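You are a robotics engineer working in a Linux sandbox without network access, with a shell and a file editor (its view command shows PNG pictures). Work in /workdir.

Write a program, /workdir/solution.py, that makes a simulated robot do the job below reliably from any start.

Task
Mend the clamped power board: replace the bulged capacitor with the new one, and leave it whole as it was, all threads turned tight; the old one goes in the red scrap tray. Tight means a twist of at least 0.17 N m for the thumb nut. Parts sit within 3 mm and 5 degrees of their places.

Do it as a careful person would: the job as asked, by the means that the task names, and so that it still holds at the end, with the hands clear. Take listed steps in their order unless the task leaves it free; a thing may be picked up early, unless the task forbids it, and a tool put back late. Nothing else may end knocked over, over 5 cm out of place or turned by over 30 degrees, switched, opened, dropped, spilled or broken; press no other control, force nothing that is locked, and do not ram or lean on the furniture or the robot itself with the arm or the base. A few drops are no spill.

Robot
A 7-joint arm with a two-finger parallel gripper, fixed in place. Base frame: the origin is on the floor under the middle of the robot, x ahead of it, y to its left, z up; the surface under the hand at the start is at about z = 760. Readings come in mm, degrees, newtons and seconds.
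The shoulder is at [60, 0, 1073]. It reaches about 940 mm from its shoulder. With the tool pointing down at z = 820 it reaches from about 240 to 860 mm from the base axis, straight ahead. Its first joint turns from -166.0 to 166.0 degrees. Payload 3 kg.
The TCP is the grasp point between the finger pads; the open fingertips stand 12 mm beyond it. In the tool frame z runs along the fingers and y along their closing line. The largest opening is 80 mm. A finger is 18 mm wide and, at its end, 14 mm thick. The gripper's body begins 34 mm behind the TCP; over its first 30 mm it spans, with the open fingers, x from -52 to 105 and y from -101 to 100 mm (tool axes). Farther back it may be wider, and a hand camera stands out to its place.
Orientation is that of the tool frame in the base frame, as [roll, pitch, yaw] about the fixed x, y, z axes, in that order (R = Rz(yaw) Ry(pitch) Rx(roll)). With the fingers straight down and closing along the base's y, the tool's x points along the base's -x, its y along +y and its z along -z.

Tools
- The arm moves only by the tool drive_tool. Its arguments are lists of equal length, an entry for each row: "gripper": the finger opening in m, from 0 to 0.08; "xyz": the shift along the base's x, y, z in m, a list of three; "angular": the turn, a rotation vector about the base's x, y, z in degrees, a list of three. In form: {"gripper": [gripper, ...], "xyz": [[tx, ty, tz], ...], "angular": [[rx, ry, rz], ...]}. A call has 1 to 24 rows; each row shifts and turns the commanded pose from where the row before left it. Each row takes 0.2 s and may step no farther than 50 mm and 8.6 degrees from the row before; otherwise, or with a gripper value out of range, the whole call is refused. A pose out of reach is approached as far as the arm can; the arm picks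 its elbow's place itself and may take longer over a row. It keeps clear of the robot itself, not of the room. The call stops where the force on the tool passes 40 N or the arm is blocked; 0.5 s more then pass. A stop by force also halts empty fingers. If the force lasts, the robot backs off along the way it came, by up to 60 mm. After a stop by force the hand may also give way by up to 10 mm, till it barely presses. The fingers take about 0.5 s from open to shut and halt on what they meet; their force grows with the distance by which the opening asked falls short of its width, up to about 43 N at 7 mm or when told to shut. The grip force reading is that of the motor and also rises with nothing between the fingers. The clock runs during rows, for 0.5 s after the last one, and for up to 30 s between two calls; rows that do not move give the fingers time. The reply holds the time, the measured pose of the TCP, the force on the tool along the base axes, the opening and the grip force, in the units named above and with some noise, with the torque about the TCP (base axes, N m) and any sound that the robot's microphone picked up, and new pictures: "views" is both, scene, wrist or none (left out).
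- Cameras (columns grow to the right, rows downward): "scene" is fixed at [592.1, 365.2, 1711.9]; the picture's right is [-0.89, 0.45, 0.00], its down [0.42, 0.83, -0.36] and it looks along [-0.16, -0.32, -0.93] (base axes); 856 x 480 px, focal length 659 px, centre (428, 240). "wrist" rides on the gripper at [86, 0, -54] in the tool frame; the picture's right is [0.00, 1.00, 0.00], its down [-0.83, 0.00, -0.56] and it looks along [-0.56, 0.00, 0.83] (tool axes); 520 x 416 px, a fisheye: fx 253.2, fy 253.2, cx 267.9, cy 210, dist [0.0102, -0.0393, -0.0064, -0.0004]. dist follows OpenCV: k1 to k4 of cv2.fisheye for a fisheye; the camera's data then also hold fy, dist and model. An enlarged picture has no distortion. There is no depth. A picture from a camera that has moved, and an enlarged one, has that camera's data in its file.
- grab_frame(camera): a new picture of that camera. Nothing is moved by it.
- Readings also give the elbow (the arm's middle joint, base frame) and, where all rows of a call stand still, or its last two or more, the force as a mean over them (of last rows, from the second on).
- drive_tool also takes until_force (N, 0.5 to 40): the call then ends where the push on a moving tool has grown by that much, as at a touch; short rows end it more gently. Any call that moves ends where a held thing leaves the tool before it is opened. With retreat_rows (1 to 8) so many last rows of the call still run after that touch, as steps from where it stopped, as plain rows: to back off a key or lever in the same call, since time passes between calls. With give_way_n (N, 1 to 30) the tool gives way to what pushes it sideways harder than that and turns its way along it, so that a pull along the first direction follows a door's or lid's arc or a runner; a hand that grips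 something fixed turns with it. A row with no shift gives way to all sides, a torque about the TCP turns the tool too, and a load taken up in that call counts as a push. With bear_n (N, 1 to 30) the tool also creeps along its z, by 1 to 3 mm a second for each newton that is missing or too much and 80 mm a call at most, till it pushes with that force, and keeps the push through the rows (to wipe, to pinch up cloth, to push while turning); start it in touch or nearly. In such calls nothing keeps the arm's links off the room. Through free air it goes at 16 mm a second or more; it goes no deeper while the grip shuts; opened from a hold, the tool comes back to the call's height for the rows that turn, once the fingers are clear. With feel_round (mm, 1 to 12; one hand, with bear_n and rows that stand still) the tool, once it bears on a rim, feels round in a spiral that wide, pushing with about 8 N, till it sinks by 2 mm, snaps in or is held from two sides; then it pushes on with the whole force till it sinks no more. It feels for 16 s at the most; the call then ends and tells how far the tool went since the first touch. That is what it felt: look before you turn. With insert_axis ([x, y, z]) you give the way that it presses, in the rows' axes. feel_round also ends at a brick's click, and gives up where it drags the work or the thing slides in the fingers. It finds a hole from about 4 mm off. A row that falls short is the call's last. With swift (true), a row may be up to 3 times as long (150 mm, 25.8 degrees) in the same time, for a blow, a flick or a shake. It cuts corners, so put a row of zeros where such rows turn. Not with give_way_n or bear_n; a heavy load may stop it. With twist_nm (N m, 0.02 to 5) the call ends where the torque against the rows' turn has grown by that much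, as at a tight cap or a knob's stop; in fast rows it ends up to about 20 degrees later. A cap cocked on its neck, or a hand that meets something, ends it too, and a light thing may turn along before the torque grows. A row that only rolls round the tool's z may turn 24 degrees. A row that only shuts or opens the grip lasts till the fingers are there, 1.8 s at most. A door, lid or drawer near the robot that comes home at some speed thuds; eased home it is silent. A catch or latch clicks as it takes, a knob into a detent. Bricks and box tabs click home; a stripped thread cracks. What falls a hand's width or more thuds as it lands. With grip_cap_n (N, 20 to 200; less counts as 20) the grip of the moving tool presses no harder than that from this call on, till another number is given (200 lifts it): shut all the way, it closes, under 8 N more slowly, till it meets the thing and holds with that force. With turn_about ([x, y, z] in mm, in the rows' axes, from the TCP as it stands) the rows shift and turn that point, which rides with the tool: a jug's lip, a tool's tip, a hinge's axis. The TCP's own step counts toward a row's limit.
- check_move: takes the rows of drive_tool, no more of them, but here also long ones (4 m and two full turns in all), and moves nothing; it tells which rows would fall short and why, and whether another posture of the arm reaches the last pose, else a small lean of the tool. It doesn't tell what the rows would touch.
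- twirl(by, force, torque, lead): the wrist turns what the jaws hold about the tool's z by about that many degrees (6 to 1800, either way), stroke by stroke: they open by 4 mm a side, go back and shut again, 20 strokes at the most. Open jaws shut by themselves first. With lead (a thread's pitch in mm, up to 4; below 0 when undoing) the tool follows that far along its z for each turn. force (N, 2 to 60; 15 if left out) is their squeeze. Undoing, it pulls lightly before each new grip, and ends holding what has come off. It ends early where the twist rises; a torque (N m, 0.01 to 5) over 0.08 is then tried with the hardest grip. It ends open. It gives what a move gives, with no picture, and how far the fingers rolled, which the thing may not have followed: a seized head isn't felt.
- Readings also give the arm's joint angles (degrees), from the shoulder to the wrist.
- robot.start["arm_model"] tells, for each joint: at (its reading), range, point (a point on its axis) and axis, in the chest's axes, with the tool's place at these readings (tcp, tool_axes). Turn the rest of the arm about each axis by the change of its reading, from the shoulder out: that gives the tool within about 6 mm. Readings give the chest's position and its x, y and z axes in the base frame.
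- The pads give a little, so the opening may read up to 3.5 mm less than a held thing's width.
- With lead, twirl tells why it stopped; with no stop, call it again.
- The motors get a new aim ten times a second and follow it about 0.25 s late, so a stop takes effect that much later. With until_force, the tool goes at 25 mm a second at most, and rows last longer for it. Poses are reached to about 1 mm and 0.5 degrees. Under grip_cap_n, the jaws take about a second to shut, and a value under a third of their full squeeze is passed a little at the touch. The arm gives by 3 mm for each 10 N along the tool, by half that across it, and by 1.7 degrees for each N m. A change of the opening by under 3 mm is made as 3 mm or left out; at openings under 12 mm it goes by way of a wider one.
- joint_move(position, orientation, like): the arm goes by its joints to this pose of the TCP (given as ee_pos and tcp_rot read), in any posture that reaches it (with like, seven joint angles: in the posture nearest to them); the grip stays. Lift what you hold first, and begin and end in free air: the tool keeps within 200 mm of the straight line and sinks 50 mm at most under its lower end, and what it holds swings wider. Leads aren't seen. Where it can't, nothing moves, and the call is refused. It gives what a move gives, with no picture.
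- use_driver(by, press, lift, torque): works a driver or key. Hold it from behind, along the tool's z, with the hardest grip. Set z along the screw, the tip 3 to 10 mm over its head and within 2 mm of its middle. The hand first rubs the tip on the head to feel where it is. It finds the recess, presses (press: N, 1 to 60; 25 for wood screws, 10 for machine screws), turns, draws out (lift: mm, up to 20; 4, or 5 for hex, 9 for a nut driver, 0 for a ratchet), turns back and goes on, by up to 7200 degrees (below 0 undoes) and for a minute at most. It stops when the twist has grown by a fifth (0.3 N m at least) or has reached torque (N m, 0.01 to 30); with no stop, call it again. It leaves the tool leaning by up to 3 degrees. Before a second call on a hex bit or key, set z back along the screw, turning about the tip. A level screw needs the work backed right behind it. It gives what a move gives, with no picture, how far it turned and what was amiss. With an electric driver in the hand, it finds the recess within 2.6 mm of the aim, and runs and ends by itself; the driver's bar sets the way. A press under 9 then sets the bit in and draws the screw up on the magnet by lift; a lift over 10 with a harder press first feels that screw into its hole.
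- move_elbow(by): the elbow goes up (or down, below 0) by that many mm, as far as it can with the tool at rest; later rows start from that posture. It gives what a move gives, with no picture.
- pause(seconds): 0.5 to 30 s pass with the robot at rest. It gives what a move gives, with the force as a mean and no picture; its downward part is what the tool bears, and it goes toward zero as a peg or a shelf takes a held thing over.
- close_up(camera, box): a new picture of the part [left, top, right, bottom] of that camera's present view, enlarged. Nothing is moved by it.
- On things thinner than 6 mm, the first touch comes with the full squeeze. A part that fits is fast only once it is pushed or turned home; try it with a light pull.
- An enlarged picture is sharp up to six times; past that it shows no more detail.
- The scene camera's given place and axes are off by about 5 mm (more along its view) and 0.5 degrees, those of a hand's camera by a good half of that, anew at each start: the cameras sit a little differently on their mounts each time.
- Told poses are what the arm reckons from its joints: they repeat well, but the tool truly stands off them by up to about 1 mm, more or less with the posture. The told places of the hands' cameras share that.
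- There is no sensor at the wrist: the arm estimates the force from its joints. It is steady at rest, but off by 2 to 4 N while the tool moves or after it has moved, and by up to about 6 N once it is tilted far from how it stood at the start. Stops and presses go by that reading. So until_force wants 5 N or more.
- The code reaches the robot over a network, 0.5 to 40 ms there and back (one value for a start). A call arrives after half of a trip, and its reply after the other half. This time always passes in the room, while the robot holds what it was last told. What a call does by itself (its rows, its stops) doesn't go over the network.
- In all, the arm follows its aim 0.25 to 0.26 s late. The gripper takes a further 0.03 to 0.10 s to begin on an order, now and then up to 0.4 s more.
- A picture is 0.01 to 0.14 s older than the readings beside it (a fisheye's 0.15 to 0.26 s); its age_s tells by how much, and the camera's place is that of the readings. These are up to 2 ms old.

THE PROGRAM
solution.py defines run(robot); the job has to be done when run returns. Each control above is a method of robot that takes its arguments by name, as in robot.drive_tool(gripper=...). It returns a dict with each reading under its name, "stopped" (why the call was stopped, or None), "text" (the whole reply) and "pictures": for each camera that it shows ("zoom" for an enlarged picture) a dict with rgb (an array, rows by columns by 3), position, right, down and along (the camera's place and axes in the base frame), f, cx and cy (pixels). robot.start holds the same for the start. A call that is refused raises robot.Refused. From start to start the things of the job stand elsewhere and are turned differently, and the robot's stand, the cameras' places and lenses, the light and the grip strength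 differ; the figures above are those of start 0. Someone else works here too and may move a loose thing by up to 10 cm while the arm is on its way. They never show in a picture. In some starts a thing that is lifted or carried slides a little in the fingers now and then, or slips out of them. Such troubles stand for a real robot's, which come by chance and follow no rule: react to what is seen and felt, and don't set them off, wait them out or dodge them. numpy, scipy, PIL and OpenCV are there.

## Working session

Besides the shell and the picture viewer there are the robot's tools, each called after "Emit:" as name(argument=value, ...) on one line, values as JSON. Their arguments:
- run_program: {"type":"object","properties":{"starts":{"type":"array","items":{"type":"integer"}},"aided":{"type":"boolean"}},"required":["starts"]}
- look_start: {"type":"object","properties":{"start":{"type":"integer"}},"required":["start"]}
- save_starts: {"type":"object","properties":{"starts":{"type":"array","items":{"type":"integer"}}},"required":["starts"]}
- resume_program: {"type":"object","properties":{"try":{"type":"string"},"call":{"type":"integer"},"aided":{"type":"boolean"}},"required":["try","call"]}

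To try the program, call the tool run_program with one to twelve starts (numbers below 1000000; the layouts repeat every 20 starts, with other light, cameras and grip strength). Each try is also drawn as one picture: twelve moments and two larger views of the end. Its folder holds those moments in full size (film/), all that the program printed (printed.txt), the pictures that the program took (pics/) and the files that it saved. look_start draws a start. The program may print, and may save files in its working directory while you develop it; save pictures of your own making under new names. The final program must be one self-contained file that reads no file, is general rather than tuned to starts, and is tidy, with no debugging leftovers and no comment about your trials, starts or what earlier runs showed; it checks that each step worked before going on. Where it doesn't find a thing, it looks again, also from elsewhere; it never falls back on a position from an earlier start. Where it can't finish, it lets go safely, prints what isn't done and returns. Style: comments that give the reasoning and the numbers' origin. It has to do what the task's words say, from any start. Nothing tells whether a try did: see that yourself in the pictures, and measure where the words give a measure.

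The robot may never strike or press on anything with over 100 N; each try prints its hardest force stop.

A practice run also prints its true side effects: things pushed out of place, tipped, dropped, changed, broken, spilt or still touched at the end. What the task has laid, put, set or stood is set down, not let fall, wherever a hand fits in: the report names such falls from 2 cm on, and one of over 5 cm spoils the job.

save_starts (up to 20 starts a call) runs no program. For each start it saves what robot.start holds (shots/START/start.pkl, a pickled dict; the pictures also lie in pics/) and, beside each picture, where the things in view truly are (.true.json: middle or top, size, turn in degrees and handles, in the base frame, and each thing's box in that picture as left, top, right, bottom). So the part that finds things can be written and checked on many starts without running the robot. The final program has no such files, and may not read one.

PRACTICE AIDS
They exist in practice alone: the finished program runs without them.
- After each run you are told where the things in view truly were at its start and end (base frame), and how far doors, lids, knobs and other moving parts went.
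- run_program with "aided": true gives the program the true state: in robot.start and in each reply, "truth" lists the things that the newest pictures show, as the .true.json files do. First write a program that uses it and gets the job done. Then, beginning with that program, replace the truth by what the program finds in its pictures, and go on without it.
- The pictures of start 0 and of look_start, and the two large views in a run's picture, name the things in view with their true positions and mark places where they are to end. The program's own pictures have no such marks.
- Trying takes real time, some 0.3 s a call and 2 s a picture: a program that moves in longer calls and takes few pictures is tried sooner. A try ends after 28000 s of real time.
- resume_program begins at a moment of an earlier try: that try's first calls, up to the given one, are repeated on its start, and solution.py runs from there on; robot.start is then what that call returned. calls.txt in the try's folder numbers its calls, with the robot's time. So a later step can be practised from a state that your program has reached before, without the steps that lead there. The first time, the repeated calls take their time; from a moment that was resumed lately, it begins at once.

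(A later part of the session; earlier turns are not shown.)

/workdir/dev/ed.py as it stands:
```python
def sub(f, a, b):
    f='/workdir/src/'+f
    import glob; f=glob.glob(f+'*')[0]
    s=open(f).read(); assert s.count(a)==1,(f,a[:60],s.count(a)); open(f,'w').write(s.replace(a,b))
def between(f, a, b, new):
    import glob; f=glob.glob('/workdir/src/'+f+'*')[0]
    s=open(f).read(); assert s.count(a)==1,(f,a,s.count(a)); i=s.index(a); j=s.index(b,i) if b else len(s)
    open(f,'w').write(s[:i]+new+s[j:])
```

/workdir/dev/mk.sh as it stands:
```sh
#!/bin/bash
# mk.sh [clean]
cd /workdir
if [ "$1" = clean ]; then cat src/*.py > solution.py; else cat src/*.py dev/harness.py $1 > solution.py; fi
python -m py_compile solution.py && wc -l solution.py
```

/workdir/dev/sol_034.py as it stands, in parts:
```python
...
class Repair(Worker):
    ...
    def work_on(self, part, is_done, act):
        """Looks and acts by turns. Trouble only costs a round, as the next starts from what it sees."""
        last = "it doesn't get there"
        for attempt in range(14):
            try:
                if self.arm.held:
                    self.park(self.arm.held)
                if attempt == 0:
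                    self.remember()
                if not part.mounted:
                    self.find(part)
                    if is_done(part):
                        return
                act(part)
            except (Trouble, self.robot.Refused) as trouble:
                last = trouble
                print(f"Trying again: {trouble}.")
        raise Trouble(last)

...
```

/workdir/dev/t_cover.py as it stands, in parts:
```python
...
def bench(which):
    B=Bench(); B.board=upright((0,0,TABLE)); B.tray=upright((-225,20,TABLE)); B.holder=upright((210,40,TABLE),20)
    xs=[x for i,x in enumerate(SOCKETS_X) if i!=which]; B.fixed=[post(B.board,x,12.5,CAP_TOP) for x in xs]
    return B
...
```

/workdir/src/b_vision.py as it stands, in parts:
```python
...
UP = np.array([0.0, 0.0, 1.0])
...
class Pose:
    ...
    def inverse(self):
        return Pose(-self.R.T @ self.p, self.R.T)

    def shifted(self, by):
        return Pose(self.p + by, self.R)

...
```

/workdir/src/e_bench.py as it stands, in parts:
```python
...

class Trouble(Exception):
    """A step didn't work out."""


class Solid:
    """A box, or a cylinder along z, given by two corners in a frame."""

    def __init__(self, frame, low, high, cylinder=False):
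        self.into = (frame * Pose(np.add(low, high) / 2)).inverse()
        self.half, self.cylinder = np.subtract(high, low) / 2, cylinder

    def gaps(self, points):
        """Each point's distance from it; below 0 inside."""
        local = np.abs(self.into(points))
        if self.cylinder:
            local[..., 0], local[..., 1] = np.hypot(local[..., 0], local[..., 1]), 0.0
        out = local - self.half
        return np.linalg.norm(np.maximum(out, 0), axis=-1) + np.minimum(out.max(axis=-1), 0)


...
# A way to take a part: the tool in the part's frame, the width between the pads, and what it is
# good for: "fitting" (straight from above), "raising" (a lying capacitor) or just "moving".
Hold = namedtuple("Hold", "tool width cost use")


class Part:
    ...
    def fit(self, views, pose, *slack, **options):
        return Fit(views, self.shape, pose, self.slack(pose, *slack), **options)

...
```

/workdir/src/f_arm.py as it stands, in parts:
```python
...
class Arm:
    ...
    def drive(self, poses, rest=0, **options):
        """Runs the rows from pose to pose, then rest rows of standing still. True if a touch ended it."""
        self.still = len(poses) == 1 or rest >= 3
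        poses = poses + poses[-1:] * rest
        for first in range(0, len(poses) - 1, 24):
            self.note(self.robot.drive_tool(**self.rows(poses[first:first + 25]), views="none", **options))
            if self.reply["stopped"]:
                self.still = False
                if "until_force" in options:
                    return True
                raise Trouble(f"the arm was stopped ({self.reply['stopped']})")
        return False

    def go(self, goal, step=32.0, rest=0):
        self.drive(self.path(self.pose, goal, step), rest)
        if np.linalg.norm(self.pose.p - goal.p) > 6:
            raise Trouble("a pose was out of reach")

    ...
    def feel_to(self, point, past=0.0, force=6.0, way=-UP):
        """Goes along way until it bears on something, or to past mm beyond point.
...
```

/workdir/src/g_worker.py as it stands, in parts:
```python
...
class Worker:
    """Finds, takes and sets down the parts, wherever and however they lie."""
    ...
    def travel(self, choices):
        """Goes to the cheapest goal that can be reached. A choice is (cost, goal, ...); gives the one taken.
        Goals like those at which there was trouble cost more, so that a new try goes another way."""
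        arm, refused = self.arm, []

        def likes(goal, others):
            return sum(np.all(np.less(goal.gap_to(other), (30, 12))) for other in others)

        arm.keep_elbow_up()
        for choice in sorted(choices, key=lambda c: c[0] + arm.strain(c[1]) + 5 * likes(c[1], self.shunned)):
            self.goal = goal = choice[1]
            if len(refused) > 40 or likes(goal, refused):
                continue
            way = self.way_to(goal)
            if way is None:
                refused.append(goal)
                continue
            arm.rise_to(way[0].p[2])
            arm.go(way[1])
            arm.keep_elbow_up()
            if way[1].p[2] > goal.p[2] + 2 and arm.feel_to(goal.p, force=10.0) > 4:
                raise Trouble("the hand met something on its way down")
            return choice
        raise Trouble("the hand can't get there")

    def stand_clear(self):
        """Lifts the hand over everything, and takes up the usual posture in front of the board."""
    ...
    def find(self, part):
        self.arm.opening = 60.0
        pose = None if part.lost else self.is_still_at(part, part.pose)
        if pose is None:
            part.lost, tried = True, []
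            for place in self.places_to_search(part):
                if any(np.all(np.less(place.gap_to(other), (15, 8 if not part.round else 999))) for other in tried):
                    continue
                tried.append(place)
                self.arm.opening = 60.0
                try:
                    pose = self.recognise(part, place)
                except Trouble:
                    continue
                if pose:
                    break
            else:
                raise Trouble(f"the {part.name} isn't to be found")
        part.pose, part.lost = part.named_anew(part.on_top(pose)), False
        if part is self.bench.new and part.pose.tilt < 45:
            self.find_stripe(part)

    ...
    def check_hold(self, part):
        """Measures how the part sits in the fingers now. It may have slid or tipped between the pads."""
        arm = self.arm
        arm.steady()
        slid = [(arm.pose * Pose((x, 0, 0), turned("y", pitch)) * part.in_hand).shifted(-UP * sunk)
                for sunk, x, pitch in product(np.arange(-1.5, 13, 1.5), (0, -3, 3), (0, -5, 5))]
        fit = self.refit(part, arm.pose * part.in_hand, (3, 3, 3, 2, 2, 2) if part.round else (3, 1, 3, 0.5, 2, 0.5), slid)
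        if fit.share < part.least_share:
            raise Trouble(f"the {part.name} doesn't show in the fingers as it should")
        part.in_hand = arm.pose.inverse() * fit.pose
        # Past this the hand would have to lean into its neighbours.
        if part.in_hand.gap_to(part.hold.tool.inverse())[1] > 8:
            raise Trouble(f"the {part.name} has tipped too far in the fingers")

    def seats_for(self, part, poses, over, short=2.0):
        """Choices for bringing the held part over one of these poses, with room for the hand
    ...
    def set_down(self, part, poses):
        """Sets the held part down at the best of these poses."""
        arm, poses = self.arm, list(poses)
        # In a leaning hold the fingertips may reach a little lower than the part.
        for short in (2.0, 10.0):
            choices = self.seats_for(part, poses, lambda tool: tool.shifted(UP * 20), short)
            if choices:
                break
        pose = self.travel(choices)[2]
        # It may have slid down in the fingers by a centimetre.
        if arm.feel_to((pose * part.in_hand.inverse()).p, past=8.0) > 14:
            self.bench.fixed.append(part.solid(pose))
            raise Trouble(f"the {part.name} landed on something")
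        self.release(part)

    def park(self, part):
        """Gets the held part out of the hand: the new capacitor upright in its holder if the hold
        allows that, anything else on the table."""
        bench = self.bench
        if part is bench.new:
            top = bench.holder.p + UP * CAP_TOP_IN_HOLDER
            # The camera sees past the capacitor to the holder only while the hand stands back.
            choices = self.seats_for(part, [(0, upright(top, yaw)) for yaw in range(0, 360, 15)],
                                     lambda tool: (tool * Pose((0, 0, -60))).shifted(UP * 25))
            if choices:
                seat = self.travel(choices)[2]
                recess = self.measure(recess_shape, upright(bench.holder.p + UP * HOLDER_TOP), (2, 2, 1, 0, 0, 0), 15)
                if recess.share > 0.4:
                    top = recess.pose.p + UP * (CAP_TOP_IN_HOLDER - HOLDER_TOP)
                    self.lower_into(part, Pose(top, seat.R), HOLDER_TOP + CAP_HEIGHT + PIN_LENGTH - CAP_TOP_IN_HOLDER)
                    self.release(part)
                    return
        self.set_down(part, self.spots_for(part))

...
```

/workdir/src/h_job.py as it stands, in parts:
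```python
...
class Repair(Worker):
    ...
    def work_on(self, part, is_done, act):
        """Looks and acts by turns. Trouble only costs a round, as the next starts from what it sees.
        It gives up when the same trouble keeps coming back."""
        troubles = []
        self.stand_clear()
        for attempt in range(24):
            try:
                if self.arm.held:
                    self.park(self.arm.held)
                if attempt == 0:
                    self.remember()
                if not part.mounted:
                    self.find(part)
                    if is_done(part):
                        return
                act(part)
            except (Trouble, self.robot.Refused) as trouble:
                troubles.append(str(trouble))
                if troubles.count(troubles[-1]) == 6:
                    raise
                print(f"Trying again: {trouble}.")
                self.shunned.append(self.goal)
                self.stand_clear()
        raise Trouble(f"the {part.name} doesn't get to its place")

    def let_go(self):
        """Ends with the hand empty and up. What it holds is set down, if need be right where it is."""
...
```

View /workdir/dev/t.png

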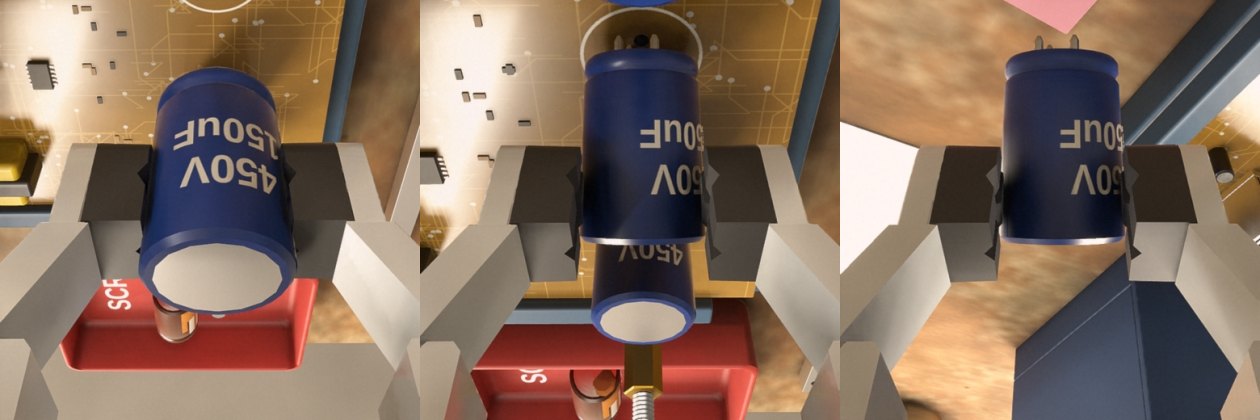

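```bash
cd /workdir; cat > /tmp/e.py <<'E'
exec(open('dev/ed.py').read())
sub('e_','''    """A step didn't work out."""

''','''    """A step didn't work out."""


class Blocked(Trouble):
    """The arm didn't get where it was sent."""

''')
sub('f_','raise Trouble(f"the arm was stopped','raise Blocked(f"the arm was stopped')
sub('f_','raise Trouble("a pose was out of reach")','raise Blocked("a pose was out of reach")')
sub('g_','''raise Trouble("the hand can't get there")''','''raise Blocked("the hand can't get there")''')
sub('h_','''                self.shunned.append(self.goal)
                self.stand_clear()
''','''                self.shunned.append(self.goal)
                # A part that may be loose in the fingers is better kept low.
                if not self.arm.held or isinstance(trouble, Blocked):
                    self.stand_clear()
''')
sub('g_','''        if fit.share < part.least_share:
            raise Trouble(f"the {part.name} doesn't show in the fingers as it should")
''','''        if fit.share < part.least_share:
            part.hold = part.hold._replace(use="unknown")
            raise Trouble(f"the {part.name} doesn't show in the fingers as it should")
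''')
sub('g_','''[1] > 8:
            raise Trouble''','''[1] > 8:
            part.hold = part.hold._replace(tool=part.in_hand.inverse(), use="moving")
            raise Trouble''')
sub('g_','''        if part is bench.new:
            top = bench''','''        if part is bench.new and part.hold.use != "unknown":
            top = bench''')
sub('g_','''            choices = self.seats_for(part, poses, lambda tool: tool.shifted(UP * 20), short)
''','''            choices = self.seats_for(part, poses, lambda tool: tool.shifted(UP * (sunk + 6)), short)
''')
sub('g_','''        arm, poses = self.arm, list(poses)
''','''        arm, poses = self.arm, list(poses)
        # It may have slid down in the fingers by this much.
        sunk = 24.0 if part.hold.use == "unknown" else 14.0
''')
sub('g_','''        # It may have slid down in the fingers by a centimetre.
        if arm.feel_to((pose * part.in_hand.inverse()).p, past=8.0) > 14:
''','''        if arm.feel_to((pose * part.in_hand.inverse()).p, past=8.0) > sunk:
''')
sub('e_','''# good for: "fitting" (straight from above), "raising" (a lying capacitor) or just "moving".
''','''# good for: "fitting" (straight from above), "raising" (a lying capacitor) or just "moving".
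# It is "unknown" once the part has slid out of place.
''')
E
python /tmp/e.py; grep -n '"fitting"' src/*.py | cut -c1-170
```

```text
src/e_bench.py:53:# good for: "fitting" (straight from above), "raising" (a lying capacitor) or just "moving".
src/e_bench.py:154:                        use = "fitting"
src/g_worker.py:229:        shape = keyed_cap_shape if part is self.bench.new and part.hold.use == "fitting" else part.shape
src/g_worker.py:244:        bonus = {"fitting": 20, "raising": 12 * (part is bench.new), "moving": 0}
src/g_worker.py:352:        wanted = ("fitting", "raising") if part is bench.new else ("fitting",)
src/g_worker.py:353:        better = [hold for hold in part.holds(Pose(R=R)) if hold.use in wanted and part.hold.use != "fitting"]
src/h_job.py:119:        bar.hold = next(hold for hold in bar.holds(bar.pose) if hold.use == "fitting")
src/h_job.py:223:                nut.hold = Hold(nut.pose.inverse() * arm.pose, NUT_WIDTH, 0, "fitting")
src/h_job.py:260:        if part.hold.use != "fitting":
```

```bash
cd /workdir; cat > dev/x_slide.py <<'E'

# ---- practice only: pretends once per part that the hold can't be measured
_ck0 = Worker.check_hold; _cks = set()
def _ck(s, part):
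    if id(part) not in _cks and part is not s.bench.nuts[0]:
        _cks.add(id(part)); old = part.least_share; part.least_share = 2
        try: return _ck0(s, part)
        finally: part.least_share = old
    return _ck0(s, part)
Worker.check_hold = _ck
E
dev/mk.sh dev/x_slide.py
```

```text
1840 solution.py
```

Emit:
run_program(starts=[49,50,51,52], aided=true)

```text
start 49: the program ran to its end; ended at 1523 s after 620 calls; force stops 0; side effects: none; picture: runs/057_start49/film.png
truly, at the start (base frame, mm): hold-down bar middle [552.0, 170.0, 830.0], turned -45.0 degrees; new capacitor middle [757.0, 26.0, 785.0], turned -67.0 degrees; thumb nut middle [485.0, 236.0, 841.0], turned -45.0 degrees; thumb nut middle [618.0, 103.0, 841.0], turned -45.0 degrees; bulged capacitor middle [552.0, 170.0, 806.0], turned -45.0 degrees; scrap top [407.0, 343.0, 764.0], turned -45.0 degrees; red scrap tray middle [407.0, 343.0, 775.0], turned -45.0 degrees; small parts cabinet middle [647.0, 421.0, 884.0], turned 135.0 degrees
truly, at the end (base frame, mm): hold-down bar middle [552.0, 170.0, 830.0], turned -45.0 degrees; new capacitor middle [552.0, 170.0, 806.0], turned -45.0 degrees; thumb nut middle [485.0, 236.0, 841.0], turned 94.0 degrees; thumb nut middle [618.0, 103.0, 841.0], turned 5.0 degrees; bulged capacitor middle [391.0, 329.0, 776.0], turned -45.0 degrees; scrap top [407.0, 343.0, 764.0], turned -45.0 degrees; red scrap tray middle [407.0, 343.0, 775.0], turned -45.0 degrees; small parts cabinet middle [647.0, 421.0, 884.0], turned 135.0 degrees
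Trying again: the new capacitor doesn't show in the fingers as it should.
Trying again: a pose was out of reach.
Trying again: the bar doesn't show in the fingers as it should.
Trying again: the thumb nut doesn't show in the fingers as it should.
The board is mended.

start 50: the program ran to its end; ended at 1654 s after 688 calls; force stops 0; side effects: none; picture: runs/057_start50/film.png
truly, at the start (base frame, mm): hold-down bar middle [552.0, 240.0, 830.0], turned -45.0 degrees; new capacitor middle [773.0, 139.0, 785.0], turned -37.0 degrees; thumb nut middle [485.0, 307.0, 841.0], turned -45.0 degrees; thumb nut middle [618.0, 174.0, 841.0], turned -45.0 degrees; bulged capacitor middle [552.0, 240.0, 806.0], turned -45.0 degrees; scrap top [407.0, 414.0, 764.0], turned -45.0 degrees; red scrap tray middle [407.0, 414.0, 775.0], turned -45.0 degrees; small drawer marked RESISTORS middle [731.0, 417.0, 967.0], slid to 0.0 (shut 0.0, open 110.0)
truly, at the end (base frame, mm): hold-down bar middle [552.0, 240.0, 830.0], turned -45.0 degrees; new capacitor middle [552.0, 240.0, 806.0], turned -45.0 degrees; thumb nut middle [485.0, 307.0, 841.0], turned 166.0 degrees; thumb nut middle [618.0, 174.0, 841.0], turned -153.0 degrees; bulged capacitor middle [393.0, 398.0, 776.0], turned -45.0 degrees; scrap top [407.0, 414.0, 764.0], turned -45.0 degrees; red scrap tray middle [407.0, 414.0, 775.0], turned -45.0 degrees; small drawer marked SALVAGE middle [573.0, 576.0, 967.0], slid to 0.0 (shut 0.0, open 110.0); small drawer marked FEET middle [652.0, 497.0, 967.0], slid to 0.0 (shut 0.0, open 110.0); small parts cabinet middle [647.0, 491.0, 884.0], turned 135.0 degrees; small drawer marked RESISTORS middle [731.0, 417.0, 967.0], slid to 0.0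 (shut 0.0, open 110.0)
truly, parts that move: small drawer marked RESISTORS slides from 0 (shut) to 110 (open) mm: 0 at the start, 0 to 0 on the way, 0 at the end; small drawer marked FEET slides from 0 (shut) to 110 (open) mm: 0 at the start, 0 to 0 on the way, 0 at the end; small drawer marked SALVAGE slides from 0 (shut) to 110 (open) mm: 0 at the start, 0 to 0 on the way, 0 at the end
Trying again: the thumb nut slipped out of the fingers.
Trying again: the new capacitor doesn't show in the fingers as it should.
Trying again: the bar slipped out of the fingers.
Trying again: the bar doesn't show in the fingers as it should.
Trying again: the thumb nut doesn't show in the fingers as it should.
The board is mended.

start 51: the program ran to its end; ended at 1702 s after 751 calls; force stops 0; side effects: none; picture: runs/057_start51/film.png
truly, at the start (base frame, mm): hold-down bar middle [410.0, -220.0, 830.0], turned -90.0 degrees; new capacitor middle [369.0, -445.0, 785.0], turned -67.0 degrees; thumb nut middle [410.0, -126.0, 841.0], turned -90.0 degrees; thumb nut middle [410.0, -314.0, 841.0], turned -90.0 degrees; bulged capacitor middle [410.0, -220.0, 806.0], turned -90.0 degrees; scrap top [430.0, 5.0, 764.0], turned -90.0 degrees; small parts cabinet middle [655.0, -110.0, 884.0], turned 90.0 degrees; red scrap tray middle [430.0, 5.0, 775.0], turned -90.0 degrees
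truly, at the end (base frame, mm): hold-down bar middle [410.0, -221.0, 830.0], turned -90.0 degrees; new capacitor middle [410.0, -220.0, 806.0], turned -90.0 degrees; thumb nut middle [410.0, -126.0, 841.0], turned -82.0 degrees; thumb nut middle [410.0, -314.0, 841.0], turned -46.0 degrees; bulged capacitor middle [405.0, 6.0, 776.0], turned -91.0 degrees; scrap top [430.0, 5.0, 764.0], turned -90.0 degrees; red scrap tray middle [430.0, 5.0, 775.0], turned -90.0 degrees; small parts cabinet middle [655.0, -110.0, 884.0], turned 90.0 degrees
Trying again: the new capacitor doesn't show in the fingers as it should.
Trying again: the new capacitor isn't where it was a moment ago.
Trying again: the new capacitor doesn't go in.
Trying again: the bar doesn't show in the fingers as it should.
Trying again: the thumb nut doesn't show in the fingers as it should.
The board is mended.

start 52: the program ran to its end; ended at 1484 s after 571 calls; force stops 0; side effects: none; picture: runs/057_start52/film.png
truly, at the start (base frame, mm): hold-down bar middle [481.0, 240.0, 830.0], turned -45.0 degrees; new capacitor middle [686.0, 154.0, 785.0], turned -43.0 degrees; thumb nut middle [414.0, 307.0, 841.0], turned -45.0 degrees; thumb nut middle [547.0, 174.0, 841.0], turned -45.0 degrees; bulged capacitor middle [481.0, 240.0, 806.0], turned -45.0 degrees; scrap top [336.0, 414.0, 764.0], turned -45.0 degrees
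truly, at the end (base frame, mm): hold-down bar middle [481.0, 240.0, 830.0], turned -45.0 degrees; new capacitor middle [481.0, 240.0, 806.0], turned -45.0 degrees; thumb nut middle [414.0, 307.0, 841.0], turned -85.0 degrees; thumb nut middle [547.0, 174.0, 841.0], turned -142.0 degrees; bulged capacitor middle [324.0, 399.0, 776.0], turned -45.0 degrees; scrap top [336.0, 414.0, 764.0], turned -45.0 degrees; red scrap tray middle [336.0, 414.0, 775.0], turned -45.0 degrees; small drawer marked FEET middle [581.0, 496.0, 967.0], slid to 0.0 (shut 0.0, open 110.0); small parts cabinet middle [576.0, 491.0, 884.0], turned 135.0 degrees; small drawer marked RESISTORS middle [661.0, 417.0, 967.0], slid to 0.0 (shut 0.0, open 110.0)
truly, parts that move: small drawer marked RESISTORS slides from 0 (shut) to 110 (open) mm: 0 at the start, 0 to 0 on the way, 0 at the end; small drawer marked FEET slides from 0 (shut) to 110 (open) mm: 0 at the start, 0 to 0 on the way, 0 at the end
Trying again: the new capacitor doesn't show in the fingers as it should.
Trying again: the bar doesn't show in the fingers as it should.
Trying again: the thumb nut doesn't show in the fingers as it should.
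The board is mended.
```

```bash
cd /workdir; n=$(grep -n "doesn't go in" runs/057_start51/log.txt | head -1 | cut -d: -f1); sed -n "$((n-150)),$((n))p" runs/057_start51/log.txt | grep "TRUTH\|feel_to\|>>\|recess" | tail -22 | cut -c1-175; echo; n=$(grep -n "out of reach" runs/057_start49/log.txt | head -1 | cut -d: -f1); sed -n "$((n-8)),$((n+50))p" runs/057_start49/log.txt | grep -v "TRUTH\|turn_wrist" | head -14 | cut -c1-175
```

```text
348 t865 shift<feel_to<lower_into<park<fetch<plug_in (230.1 -43.5 42.6|150.6 r-0.9 p-64.6) F [-3.0, 1.3, 2.6] w 23.7 47.5 q7 24.2 E+23 g386  stopped in row 3: the force on the
349 t866 shift<feel_to<lower_into<park<fetch<plug_in (230.1 -43.5 42.6|150.6 r-0.9 p-64.6) F [-3.0, 1.7, 3.2] w 23.7 47.0 q7 24.2 E+23 g386  stopped in row 2: the force on the
      TRUTH new capacitor(223 -39 38|-110 t5)
      TRUTH new capacitor(222 -40 50|-110 t5)
    >> check_hold off nominal 0.8 mm 4.5 deg cpu 0.1
      TRUTH new capacitor(220 -41 40|-111 t5)
      TRUTH new capacitor(221 -40 40|-110 t5)
357 t875 shift<feel_to<lower_into<park<fetch<plug_in (228.9 -45.2 43.2|150.1 r-0.8 p-64.1) F [-3.8, -0.1, 1.4] w 23.7 46.1 q7 24.1 E+24 g386  stopped in row 8: the force on th
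      TRUTH new capacitor(222 -41 31|-111 t5)
358 t876 shift<feel_to<lower_into<park<fetch<plug_in (228.8 -45.0 43.2|150.0 r-0.9 p-64.1) F [-2.7, 0.5, 2.1] w 23.7 47.8 q7 24.1 E+24 g386  stopped in row 3: the force on the
      TRUTH capacitor hold(223 -40 8|23 t0)
359 t878 shift<feel_to<lower_into<park<fetch<plug_in (228.7 -44.8 43.2|150.0 r-0.9 p-64.1) F [-3.2, 0.4, 2.1] w 23.7 47.4 q7 24.1 E+23 g385  stopped in row 3: the force on the
      TRUTH new capacitor(221 -41 31|-111 t5)
      TRUTH new capacitor(221 -41 39|-111 t5)
    >> check_hold off nominal 0.6 mm 4.5 deg cpu 0.1
      TRUTH new capacitor(224 -40 41|-110 t5)
      TRUTH new capacitor(223 -40 40|-111 t5)
367 t887 shift<feel_to<lower_into<park<fetch<plug_in (230.8 -43.4 42.5|150.4 r-0.9 p-64.3) F [-2.9, 1.1, 2.3] w 23.7 47.0 q7 24.3 E+23 g386  stopped in row 8: the force on the
      TRUTH new capacitor(224 -40 31|-110 t5)
368 t888 shift<feel_to<lower_into<park<fetch<plug_in (230.9 -43.4 42.5|150.4 r-0.9 p-64.3) F [-2.0, 1.8, 2.0] w 23.7 46.7 q7 24.3 E+23 g386  stopped in row 2: the force on the
369 t889 shift<feel_to<lower_into<park<fetch<plug_in (230.9 -43.5 42.4|150.4 r-0.9 p-64.3) F [-2.3, 1.0, 1.3] w 23.7 46.8 q7 24.3 E+23 g386  stopped in row 3: the force on the
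      TRUTH new capacitor(224 -40 39|-110 t5)

294 t770 grip<release<park<fetch<plug_in (252.1 39.2 39.2|135.6 r0.3 p-60.5) F [2.4, -2.5, -0.1] w 27.5 0.0 q7 50.5 E-37 g372  
295 t771 grip<release<park<fetch<plug_in (252.1 39.2 39.2|135.6 r0.3 p-60.5) F [2.4, -2.5, -0.1] w 33.7 0.2 q7 50.5 E-37 g372  
296 t772 shift<release<park<fetch<plug_in (270.7 21.1 52.2|135.7 r0.3 p-60.5) F [4.0, -1.8, -0.4] w 33.7 0.0 q7 50.9 E-35 g397  
    >> park new capacitor(246.4 43.4 44.8|135.4 r0.1 p-0.3) cpu 7.0
298 t774 shift<rise_to<travel<view_from<face<is_still_a (270.9 20.2 122.0|135.6 r0.4 p-60.4) F [4.3, -3.4, -0.4] w 59.6 0.1 q7 54.2 E-35 g401  
299 t776 go<travel<view_from<face<is_still_at<find (260.5 28.4 119.7|-176.2 r0.0 p-38.3) F [2.6, -2.6, 0.4] w 59.6 0.0 q7 40.0 E-1 g322  
300 t778 go<travel<view_from<face<is_still_at<find (258.1 28.6 119.0|-170.0 r-2.8 p-37.9) F [1.7, -2.0, -0.1] w 59.6 0.1 q7 35.1 E-2 g319  
!!! TROUBLE a pose was out of reach
301 t778 shift<rise_to<stand_clear (258.4 28.6 119.0|-170.1 r-2.7 p-37.8) F [1.6, -2.0, 0.0] w 59.6 0.0 q7 35.2 E-2 g320  
302 t782 by_joints<unwind<stand_clear (0.2 -30.1 330.1|-90.0 r0.2 p-0.0) F [0.6, -1.0, 1.4] w 59.6 0.1 q7 -27.5 E+1 g396  
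304 t785 go<travel<view_from<face<is_still_at<find (246.0 43.0 112.3|-60.1 r-0.1 p-0.0) F [-0.8, -0.2, 0.9] w 59.6 0.1 q7 -73.6 E+3 g229  
305 t786 steady<look_at<is_still_at<find (245.7 43.1 112.3|-60.1 r-0.0 p-0.0) F [-0.6, -0.2, 0.8] w 59.6 0.1 q7 -73.5 E+4 g229  
306 close_up look_at<is_still_at<find
      FIT  cap_shape [306] (245.3 44.0 44.8|135.4 r-0.4 p-0.6) d [-0.39  0.14  0.04] hand [ -1.04   0.14 -67.49] 0.87 {'disc': 1.0, 'foot': 0.58, 'rim': 0.93, 'side': 0.84}
```

```bash
cd /workdir; cat > /tmp/e.py <<'E'
exec(open('dev/ed.py').read())
between('e_','class Trouble(Exception):','class Solid:','''class Trouble(Exception):
    """A step didn't work out. The step is given up when the same trouble has come this often."""
    patience = 6


class Blocked(Trouble):
    """The arm didn't get where it was sent."""


class Missing(Trouble):
    """A whole search of the table found nothing."""
    patience = 3


''')
sub('g_','''raise Trouble(f"the {part.name} isn't to be found")''','''raise Missing(f"the {part.name} isn't to be found")''')
sub('h_','''troubles.count(troubles[-1]) == 6:''','''troubles.count(troubles[-1]) == getattr(trouble, "patience", 3):''')
sub('h_','''        """Looks and acts by turns. Trouble only costs a round, as the next starts from what it sees.
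        It gives up when the same trouble keeps coming back."""''','''        """Looks and acts by turns. Trouble only costs a round, as the next starts from what it sees."""''')
E
python /tmp/e.py; dev/mk.sh
```

```text
1835 solution.py
```

Emit:
run_program(starts=[1053,1054,1055,1056,1057,1058,1059,1060,1061,1062], aided=true)

```text
start 1053: the program ran to its end; ended at 1286 s after 473 calls; force stops 0; side effects: none; picture: runs/058_start1053/film.png
truly, at the start (base frame, mm): hold-down bar middle [516.0, 64.0, 830.0], turned -45.0 degrees; new capacitor middle [716.0, -56.0, 785.0], turned -66.0 degrees; thumb nut middle [450.0, 130.0, 841.0], turned -45.0 degrees; thumb nut middle [583.0, -3.0, 841.0], turned -45.0 degrees; bulged capacitor middle [516.0, 64.0, 806.0], turned -45.0 degrees; scrap top [371.0, 237.0, 764.0], turned -45.0 degrees; small drawer marked SALVAGE middle [538.0, 399.0, 967.0], slid to 0.0 (shut 0.0, open 110.0); red scrap tray middle [371.0, 237.0, 775.0], turned -45.0 degrees; small parts cabinet middle [612.0, 315.0, 884.0], turned 135.0 degrees
truly, at the end (base frame, mm): hold-down bar middle [517.0, 63.0, 830.0], turned -45.0 degrees; new capacitor middle [516.0, 64.0, 806.0], turned -45.0 degrees; thumb nut middle [450.0, 130.0, 841.0], turned -88.0 degrees; thumb nut middle [583.0, -3.0, 841.0], turned -21.0 degrees; bulged capacitor middle [356.0, 220.0, 776.0], turned -45.0 degrees; scrap top [371.0, 237.0, 764.0], turned -45.0 degrees; red scrap tray middle [371.0, 237.0, 775.0], turned -45.0 degrees; small drawer marked SALVAGE middle [538.0, 399.0, 967.0], slid to 0.0 (shut 0.0, open 110.0); small parts cabinet middle [612.0, 315.0, 884.0], turned 135.0 degrees
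truly, parts that move: small drawer marked SALVAGE slides from 0 (shut) to 110 (open) mm: 0 at the start, 0 to 0 on the way, 0 at the end
Trying again: the thumb nut isn't where it was a moment ago.
The board is mended.

start 1054: the program ran to its end; ended at 1293 s after 471 calls; force stops 0; side effects: none; picture: runs/058_start1054/film.png
truly, at the start (base frame, mm): hold-down bar middle [410.0, -170.0, 830.0], turned -90.0 degrees; new capacitor middle [432.0, -356.0, 785.0], turned -103.0 degrees; thumb nut middle [410.0, -76.0, 841.0], turned -90.0 degrees; thumb nut middle [410.0, -264.0, 841.0], turned -90.0 degrees; bulged capacitor middle [410.0, -170.0, 806.0], turned -90.0 degrees; scrap top [430.0, 55.0, 764.0], turned -90.0 degrees; red scrap tray middle [430.0, 55.0, 775.0], turned -90.0 degrees; small parts cabinet middle [655.0, -60.0, 884.0], turned 90.0 degrees
truly, at the end (base frame, mm): hold-down bar middle [410.0, -170.0, 830.0], turned -90.0 degrees; new capacitor middle [410.0, -170.0, 806.0], turned -90.0 degrees; thumb nut middle [410.0, -76.0, 841.0], turned -162.0 degrees; thumb nut middle [410.0, -264.0, 841.0], turned -23.0 degrees; bulged capacitor middle [410.0, 57.0, 776.0], turned -90.0 degrees; scrap top [430.0, 55.0, 764.0], turned -90.0 degrees; red scrap tray middle [430.0, 55.0, 775.0], turned -90.0 degrees; small parts cabinet middle [655.0, -60.0, 884.0], turned 90.0 degrees
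Trying again: the bar isn't where it was a moment ago.
The board is mended.

start 1055: the program ran to its end; ended at 1194 s after 425 calls; force stops 0; side effects: none; picture: runs/058_start1055/film.png
truly, at the start (base frame, mm): hold-down bar middle [552.0, 240.0, 830.0], turned -45.0 degrees; new capacitor middle [767.0, 145.0, 785.0], turned -32.0 degrees; thumb nut middle [485.0, 307.0, 841.0], turned -45.0 degrees; thumb nut middle [618.0, 174.0, 841.0], turned -45.0 degrees; bulged capacitor middle [552.0, 240.0, 806.0], turned -45.0 degrees; scrap top [407.0, 414.0, 764.0], turned -45.0 degrees; red scrap tray middle [407.0, 414.0, 775.0], turned -45.0 degrees; small drawer marked RESISTORS middle [731.0, 417.0, 967.0], slid to 0.0 (shut 0.0, open 110.0); small parts cabinet middle [647.0, 491.0, 884.0], turned 135.0 degrees
truly, at the end (base frame, mm): hold-down bar middle [552.0, 240.0, 830.0], turned -45.0 degrees; new capacitor middle [552.0, 240.0, 806.0], turned -45.0 degrees; thumb nut middle [485.0, 307.0, 841.0], turned 111.0 degrees; thumb nut middle [618.0, 174.0, 841.0], turned -143.0 degrees; bulged capacitor middle [394.0, 396.0, 776.0], turned -45.0 degrees; scrap top [407.0, 414.0, 764.0], turned -45.0 degrees; red scrap tray middle [407.0, 414.0, 775.0], turned -45.0 degrees; small parts cabinet middle [647.0, 491.0, 884.0], turned 135.0 degrees; small drawer marked RESISTORS middle [731.0, 417.0, 967.0], slid to 0.0 (shut 0.0, open 110.0)
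truly, parts that move: small drawer marked RESISTORS slides from 0 (shut) to 110 (open) mm: 0 at the start, 0 to 0 on the way, 0 at the end
The board is mended.

start 1056: the program ran to its end; ended at 1219 s after 440 calls; force stops 0; side effects: none; picture: runs/058_start1056/film.png
truly, at the start (base frame, mm): hold-down bar middle [622.0, 170.0, 830.0], turned -45.0 degrees; new capacitor middle [857.0, 50.0, 785.0], turned -38.0 degrees; thumb nut middle [556.0, 236.0, 841.0], turned -45.0 degrees; thumb nut middle [689.0, 103.0, 841.0], turned -45.0 degrees; bulged capacitor middle [622.0, 170.0, 806.0], turned -45.0 degrees; scrap top [477.0, 343.0, 764.0], turned -45.0 degrees; red scrap tray middle [477.0, 343.0, 775.0], turned -45.0 degrees
truly, at the end (base frame, mm): hold-down bar middle [623.0, 169.0, 830.0], turned -45.0 degrees; new capacitor middle [622.0, 170.0, 806.0], turned -45.0 degrees; thumb nut middle [556.0, 236.0, 841.0], turned -112.0 degrees; thumb nut middle [689.0, 103.0, 841.0], turned 3.0 degrees; bulged capacitor middle [463.0, 327.0, 776.0], turned -45.0 degrees; scrap top [477.0, 343.0, 764.0], turned -45.0 degrees; red scrap tray middle [477.0, 343.0, 775.0], turned -45.0 degrees; small parts cabinet middle [718.0, 421.0, 884.0], turned 135.0 degrees
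The board is mended.

start 1057: the program ran to its end; ended at 1206 s after 428 calls; force stops 0; side effects: none; picture: runs/058_start1057/film.png
truly, at the start (base frame, mm): hold-down bar middle [220.0, 560.0, 830.0], turned 0.0 degrees; new capacitor middle [414.0, 483.0, 785.0], turned 5.0 degrees; thumb nut middle [126.0, 560.0, 841.0], turned 0.0 degrees; thumb nut middle [314.0, 560.0, 841.0], turned 0.0 degrees; bulged capacitor middle [220.0, 560.0, 806.0], turned 0.0 degrees; scrap top [-5.0, 580.0, 764.0], turned 0.0 degrees; red scrap tray middle [-5.0, 580.0, 775.0], turned 0.0 degrees
truly, at the end (base frame, mm): hold-down bar middle [221.0, 560.0, 830.0], turned 0.0 degrees; new capacitor middle [220.0, 560.0, 806.0], turned 0.0 degrees; thumb nut middle [126.0, 560.0, 841.0], turned -20.0 degrees; thumb nut middle [314.0, 560.0, 841.0], turned -113.0 degrees; bulged capacitor middle [-4.0, 561.0, 776.0], turned -1.0 degrees; scrap top [-5.0, 580.0, 764.0], turned 0.0 degrees; red scrap tray middle [-5.0, 580.0, 775.0], turned 0.0 degrees; small parts cabinet middle [110.0, 805.0, 884.0], turned 180.0 degrees
The board is mended.

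start 1058: the program ran to its end; ended at 4270 s after 750 calls; force stops 0; side effects: none; picture: runs/058_start1058/film.png
truly, at the start (base frame, mm): hold-down bar middle [410.0, 240.0, 830.0], turned -45.0 degrees; new capacitor middle [485.0, 66.0, 785.0], turned -59.0 degrees; thumb nut middle [344.0, 307.0, 841.0], turned -45.0 degrees; thumb nut middle [477.0, 174.0, 841.0], turned -45.0 degrees; bulged capacitor middle [410.0, 240.0, 806.0], turned -45.0 degrees; scrap top [265.0, 414.0, 764.0], turned -45.0 degrees; capacitor holder middle [485.0, 66.0, 768.0], turned -59.0 degrees; small drawer marked RESISTORS middle [590.0, 417.0, 967.0], slid to 0.0 (shut 0.0, open 110.0); small drawer marked FEET middle [511.0, 496.0, 967.0], slid to 0.0 (shut 0.0, open 110.0)
truly, at the end (base frame, mm): hold-down bar middle [410.0, 241.0, 830.0], turned -45.0 degrees; new capacitor middle [410.0, 240.0, 806.0], turned -45.0 degrees; thumb nut middle [344.0, 307.0, 841.0], turned 125.0 degrees; thumb nut middle [477.0, 174.0, 841.0], turned -157.0 degrees; bulged capacitor middle [253.0, 398.0, 776.0], turned -45.0 degrees; scrap top [265.0, 414.0, 764.0], turned -45.0 degrees; small drawer marked FEET middle [511.0, 496.0, 967.0], slid to 0.0 (shut 0.0, open 110.0); small drawer marked RESISTORS middle [590.0, 417.0, 967.0], slid to 0.0 (shut 0.0, open 110.0); small drawer marked SALVAGE middle [431.0, 576.0, 967.0], slid to 0.0 (shut 0.0, open 110.0); red scrap tray middle [265.0, 414.0, 775.0], turned -45.0 degrees; small parts cabinet middle [506.0, 491.0, 884.0], turned 135.0 degrees; capacitor holder middle [485.0, 66.0, 768.0], turned -59.0 degrees
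truly, parts that move: small drawer marked RESISTORS slides from 0 (shut) to 110 (open) mm: 0 at the start, 0 to 0 on the way, 0 at the end; small drawer marked FEET slides from 0 (shut) to 110 (open) mm: 0 at the start, 0 to 0 on the way, 0 at the end; small drawer marked SALVAGE slides from 0 (shut) to 110 (open) mm: 0 at the start, 0 to 0 on the way, 0 at the end
Trying again: the thumb nut slipped out of the fingers.
Trying again: the thumb nut isn't where it was a moment ago.
Trying again: the nut doesn't get tight.
Trying again: the nut doesn't get tight.
Trying again: the nut doesn't get tight.
Trying again: the nut doesn't get tight.
Trying again: the nut doesn't get tight.
Stopped: the nut doesn't get tight. Not done: tighten the second nut; see that the bulged capacitor is still in the tray.

start 1059: the program ran to its end; ended at 1162 s after 418 calls; force stops 0; side effects: none; picture: runs/058_start1059/film.png
truly, at the start (base frame, mm): hold-down bar middle [460.0, -270.0, 830.0], turned -90.0 degrees; new capacitor middle [496.0, -473.0, 785.0], turned -91.0 degrees; thumb nut middle [460.0, -176.0, 841.0], turned -90.0 degrees; thumb nut middle [460.0, -364.0, 841.0], turned -90.0 degrees; bulged capacitor middle [460.0, -270.0, 806.0], turned -90.0 degrees; scrap top [480.0, -45.0, 764.0], turned -90.0 degrees; red scrap tray middle [480.0, -45.0, 775.0], turned -90.0 degrees; small parts cabinet middle [705.0, -160.0, 884.0], turned 90.0 degrees
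truly, at the end (base frame, mm): hold-down bar middle [460.0, -271.0, 830.0], turned -90.0 degrees; new capacitor middle [460.0, -270.0, 806.0], turned -90.0 degrees; thumb nut middle [460.0, -176.0, 841.0], turned -153.0 degrees; thumb nut middle [460.0, -364.0, 841.0], turned 112.0 degrees; bulged capacitor middle [457.0, -46.0, 776.0], turned -90.0 degrees; scrap top [480.0, -45.0, 764.0], turned -90.0 degrees; red scrap tray middle [480.0, -45.0, 775.0], turned -90.0 degrees; small parts cabinet middle [705.0, -160.0, 884.0], turned 90.0 degrees
The board is mended.

start 1060: the program ran to its end; ended at 1520 s after 564 calls; force stops 0; side effects: none; picture: runs/058_start1060/film.png
truly, at the start (base frame, mm): hold-down bar middle [552.0, 99.0, 830.0], turned -45.0 degrees; new capacitor middle [749.0, 28.0, 785.0], turned -72.0 degrees; thumb nut middle [485.0, 165.0, 841.0], turned -45.0 degrees; thumb nut middle [618.0, 33.0, 841.0], turned -45.0 degrees; bulged capacitor middle [552.0, 99.0, 806.0], turned -45.0 degrees; scrap top [407.0, 272.0, 764.0], turned -45.0 degrees; small drawer marked SALVAGE middle [573.0, 434.0, 967.0], slid to 0.0 (shut 0.0, open 110.0); small drawer marked FEET middle [652.0, 355.0, 967.0], slid to 0.0 (shut 0.0, open 110.0); small parts cabinet middle [647.0, 350.0, 884.0], turned 135.0 degrees; red scrap tray middle [407.0, 272.0, 775.0], turned -45.0 degrees
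truly, at the end (base frame, mm): hold-down bar middle [552.0, 99.0, 830.0], turned -45.0 degrees; new capacitor middle [552.0, 99.0, 806.0], turned -45.0 degrees; thumb nut middle [485.0, 165.0, 841.0], turned 73.0 degrees; thumb nut middle [618.0, 33.0, 841.0], turned -74.0 degrees; bulged capacitor middle [407.0, 274.0, 776.0], turned -88.0 degrees; scrap top [407.0, 272.0, 764.0], turned -45.0 degrees; small drawer marked SALVAGE middle [573.0, 434.0, 967.0], slid to 0.0 (shut 0.0, open 110.0); red scrap tray middle [407.0, 272.0, 775.0], turned -45.0 degrees; small drawer marked FEET middle [652.0, 355.0, 967.0], slid to 0.0 (shut 0.0, open 110.0); small parts cabinet middle [647.0, 350.0, 884.0], turned 135.0 degrees
truly, parts that move: small drawer marked SALVAGE slides from 0 (shut) to 110 (open) mm: 0 at the start, 0 to 0 on the way, 0 at the end; small drawer marked FEET slides from 0 (shut) to 110 (open) mm: 0 at the start, 0 to 0 on the way, 0 at the end
Trying again: the thumb nut slipped out of the fingers.
Trying again: the bulged capacitor slipped out of the fingers.
Trying again: the bulged capacitor isn't where it was a moment ago.
The board is mended.

start 1061: the program ran to its end; ended at 1212 s after 440 calls; force stops 0; side effects: none; picture: runs/058_start1061/film.png
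truly, at the start (base frame, mm): hold-down bar middle [220.0, 410.0, 830.0], turned 0.0 degrees; new capacitor middle [476.0, 484.0, 785.0], turned 16.0 degrees; thumb nut middle [126.0, 410.0, 841.0], turned 0.0 degrees; thumb nut middle [314.0, 410.0, 841.0], turned 0.0 degrees; bulged capacitor middle [220.0, 410.0, 806.0], turned 0.0 degrees; scrap top [-5.0, 430.0, 764.0], turned 0.0 degrees; small drawer marked RESISTORS middle [222.0, 662.0, 967.0], slid to 0.0 (shut 0.0, open 110.0); small drawer marked FEET middle [110.0, 662.0, 967.0], slid to 0.0 (shut 0.0, open 110.0); small drawer marked LENSES middle [110.0, 662.0, 911.0], slid to 0.0 (shut 0.0, open 110.0); small parts cabinet middle [110.0, 655.0, 884.0], turned 180.0 degrees; small drawer marked SPACERS middle [110.0, 662.0, 855.0], slid to 0.0 (shut 0.0, open 110.0); small drawer marked SALVAGE middle [-2.0, 662.0, 967.0], slid to 0.0 (shut 0.0, open 110.0); red scrap tray middle [-5.0, 430.0, 775.0], turned 0.0 degrees; small drawer marked CELLS middle [-2.0, 662.0, 911.0], slid to 0.0 (shut 0.0, open 110.0); small drawer marked CLIPS middle [110.0, 662.0, 799.0], slid to 0.0 (shut 0.0, open 110.0); small drawer marked DUDS middle [-2.0, 662.0, 855.0], slid to 0.0 (shut 0.0, open 110.0)
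truly, at the end (base frame, mm): hold-down bar middle [220.0, 410.0, 830.0], turned 0.0 degrees; new capacitor middle [220.0, 410.0, 806.0], turned 0.0 degrees; thumb nut middle [126.0, 410.0, 841.0], turned 157.0 degrees; thumb nut middle [314.0, 410.0, 841.0], turned -103.0 degrees; bulged capacitor middle [-5.0, 402.0, 776.0], turned 0.0 degrees; scrap top [-5.0, 430.0, 764.0], turned 0.0 degrees; red scrap tray middle [-5.0, 430.0, 775.0], turned 0.0 degrees; small drawer marked SALVAGE middle [-2.0, 662.0, 967.0], slid to 0.0 (shut 0.0, open 110.0); small drawer marked CELLS middle [-2.0, 662.0, 911.0], slid to 0.0 (shut 0.0, open 110.0); small drawer marked FEET middle [110.0, 662.0, 967.0], slid to 0.0 (shut 0.0, open 110.0); small drawer marked LENSES middle [110.0, 662.0, 911.0], slid to 0.0 (shut 0.0, open 110.0); small drawer marked DUDS middle [-2.0, 662.0, 855.0], slid to 0.0 (shut 0.0, open 110.0); small parts cabinet middle [110.0, 655.0, 884.0], turned 180.0 degrees; small drawer marked SPACERS middle [110.0, 662.0, 855.0], slid to 0.0 (shut 0.0, open 110.0); small drawer marked CAPS 35V middle [-2.0, 662.0, 799.0], slid to 0.0 (shut 0.0, open 110.0); small drawer marked RESISTORS middle [222.0, 662.0, 967.0], slid to 0.0 (shut 0.0, open 110.0)
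truly, parts that move: small drawer marked RESISTORS slides from 0 (shut) to 110 (open) mm: 0 at the start, 0 to 0 on the way, 0 at the end; small drawer marked FEET slides from 0 (shut) to 110 (open) mm: 0 at the start, 0 to 0 on the way, 0 at the end; small drawer marked LENSES slides from 0 (shut) to 110 (open) mm: 0 at the start, 0 to 0 on the way, 0 at the end; small drawer marked SPACERS slides from 0 (shut) to 110 (open) mm: 0 at the start, 0 to 0 on the way, 0 at the end; small drawer marked SALVAGE slides from 0 (shut) to 110 (open) mm: 0 at the start, 0 to 0 on the way, 0 at the end; small drawer marked CELLS slides from 0 (shut) to 110 (open) mm: 0 at the start, 0 to 0 on the way, 0 at the end; small drawer marked CLIPS slides from 0 (shut) to 110 (open) mm: 0 at the start, 0 to 0 on the way, 0 at the end; small drawer marked DUDS slides from 0 (shut) to 110 (open) mm: 0 at the start, 0 to 0 on the way, 0 at the end
The board is mended.

start 1062: the program ran to its end; ended at 1369 s after 512 calls; force stops 0; side effects: none; picture: runs/058_start1062/film.png
truly, at the start (base frame, mm): hold-down bar middle [587.0, 205.0, 830.0], turned -45.0 degrees; new capacitor middle [781.0, 34.0, 785.0], turned -30.0 degrees; thumb nut middle [520.0, 272.0, 841.0], turned -45.0 degrees; thumb nut middle [653.0, 139.0, 841.0], turned -45.0 degrees; bulged capacitor middle [587.0, 205.0, 806.0], turned -45.0 degrees; scrap top [442.0, 378.0, 764.0], turned -45.0 degrees; capacitor holder middle [781.0, 34.0, 768.0], turned -30.0 degrees
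truly, at the end (base frame, mm): hold-down bar middle [587.0, 205.0, 830.0], turned -45.0 degrees; new capacitor middle [587.0, 205.0, 806.0], turned -45.0 degrees; thumb nut middle [520.0, 272.0, 841.0], turned 64.0 degrees; thumb nut middle [653.0, 139.0, 841.0], turned 117.0 degrees; bulged capacitor middle [429.0, 363.0, 776.0], turned -45.0 degrees; scrap top [442.0, 378.0, 764.0], turned -45.0 degrees; red scrap tray middle [442.0, 378.0, 775.0], turned -45.0 degrees; small parts cabinet middle [682.0, 456.0, 884.0], turned 135.0 degrees
Trying again: the bar slipped out of the fingers.
Trying again: the thumb nut isn't where it was a moment ago.
The board is mended.
```

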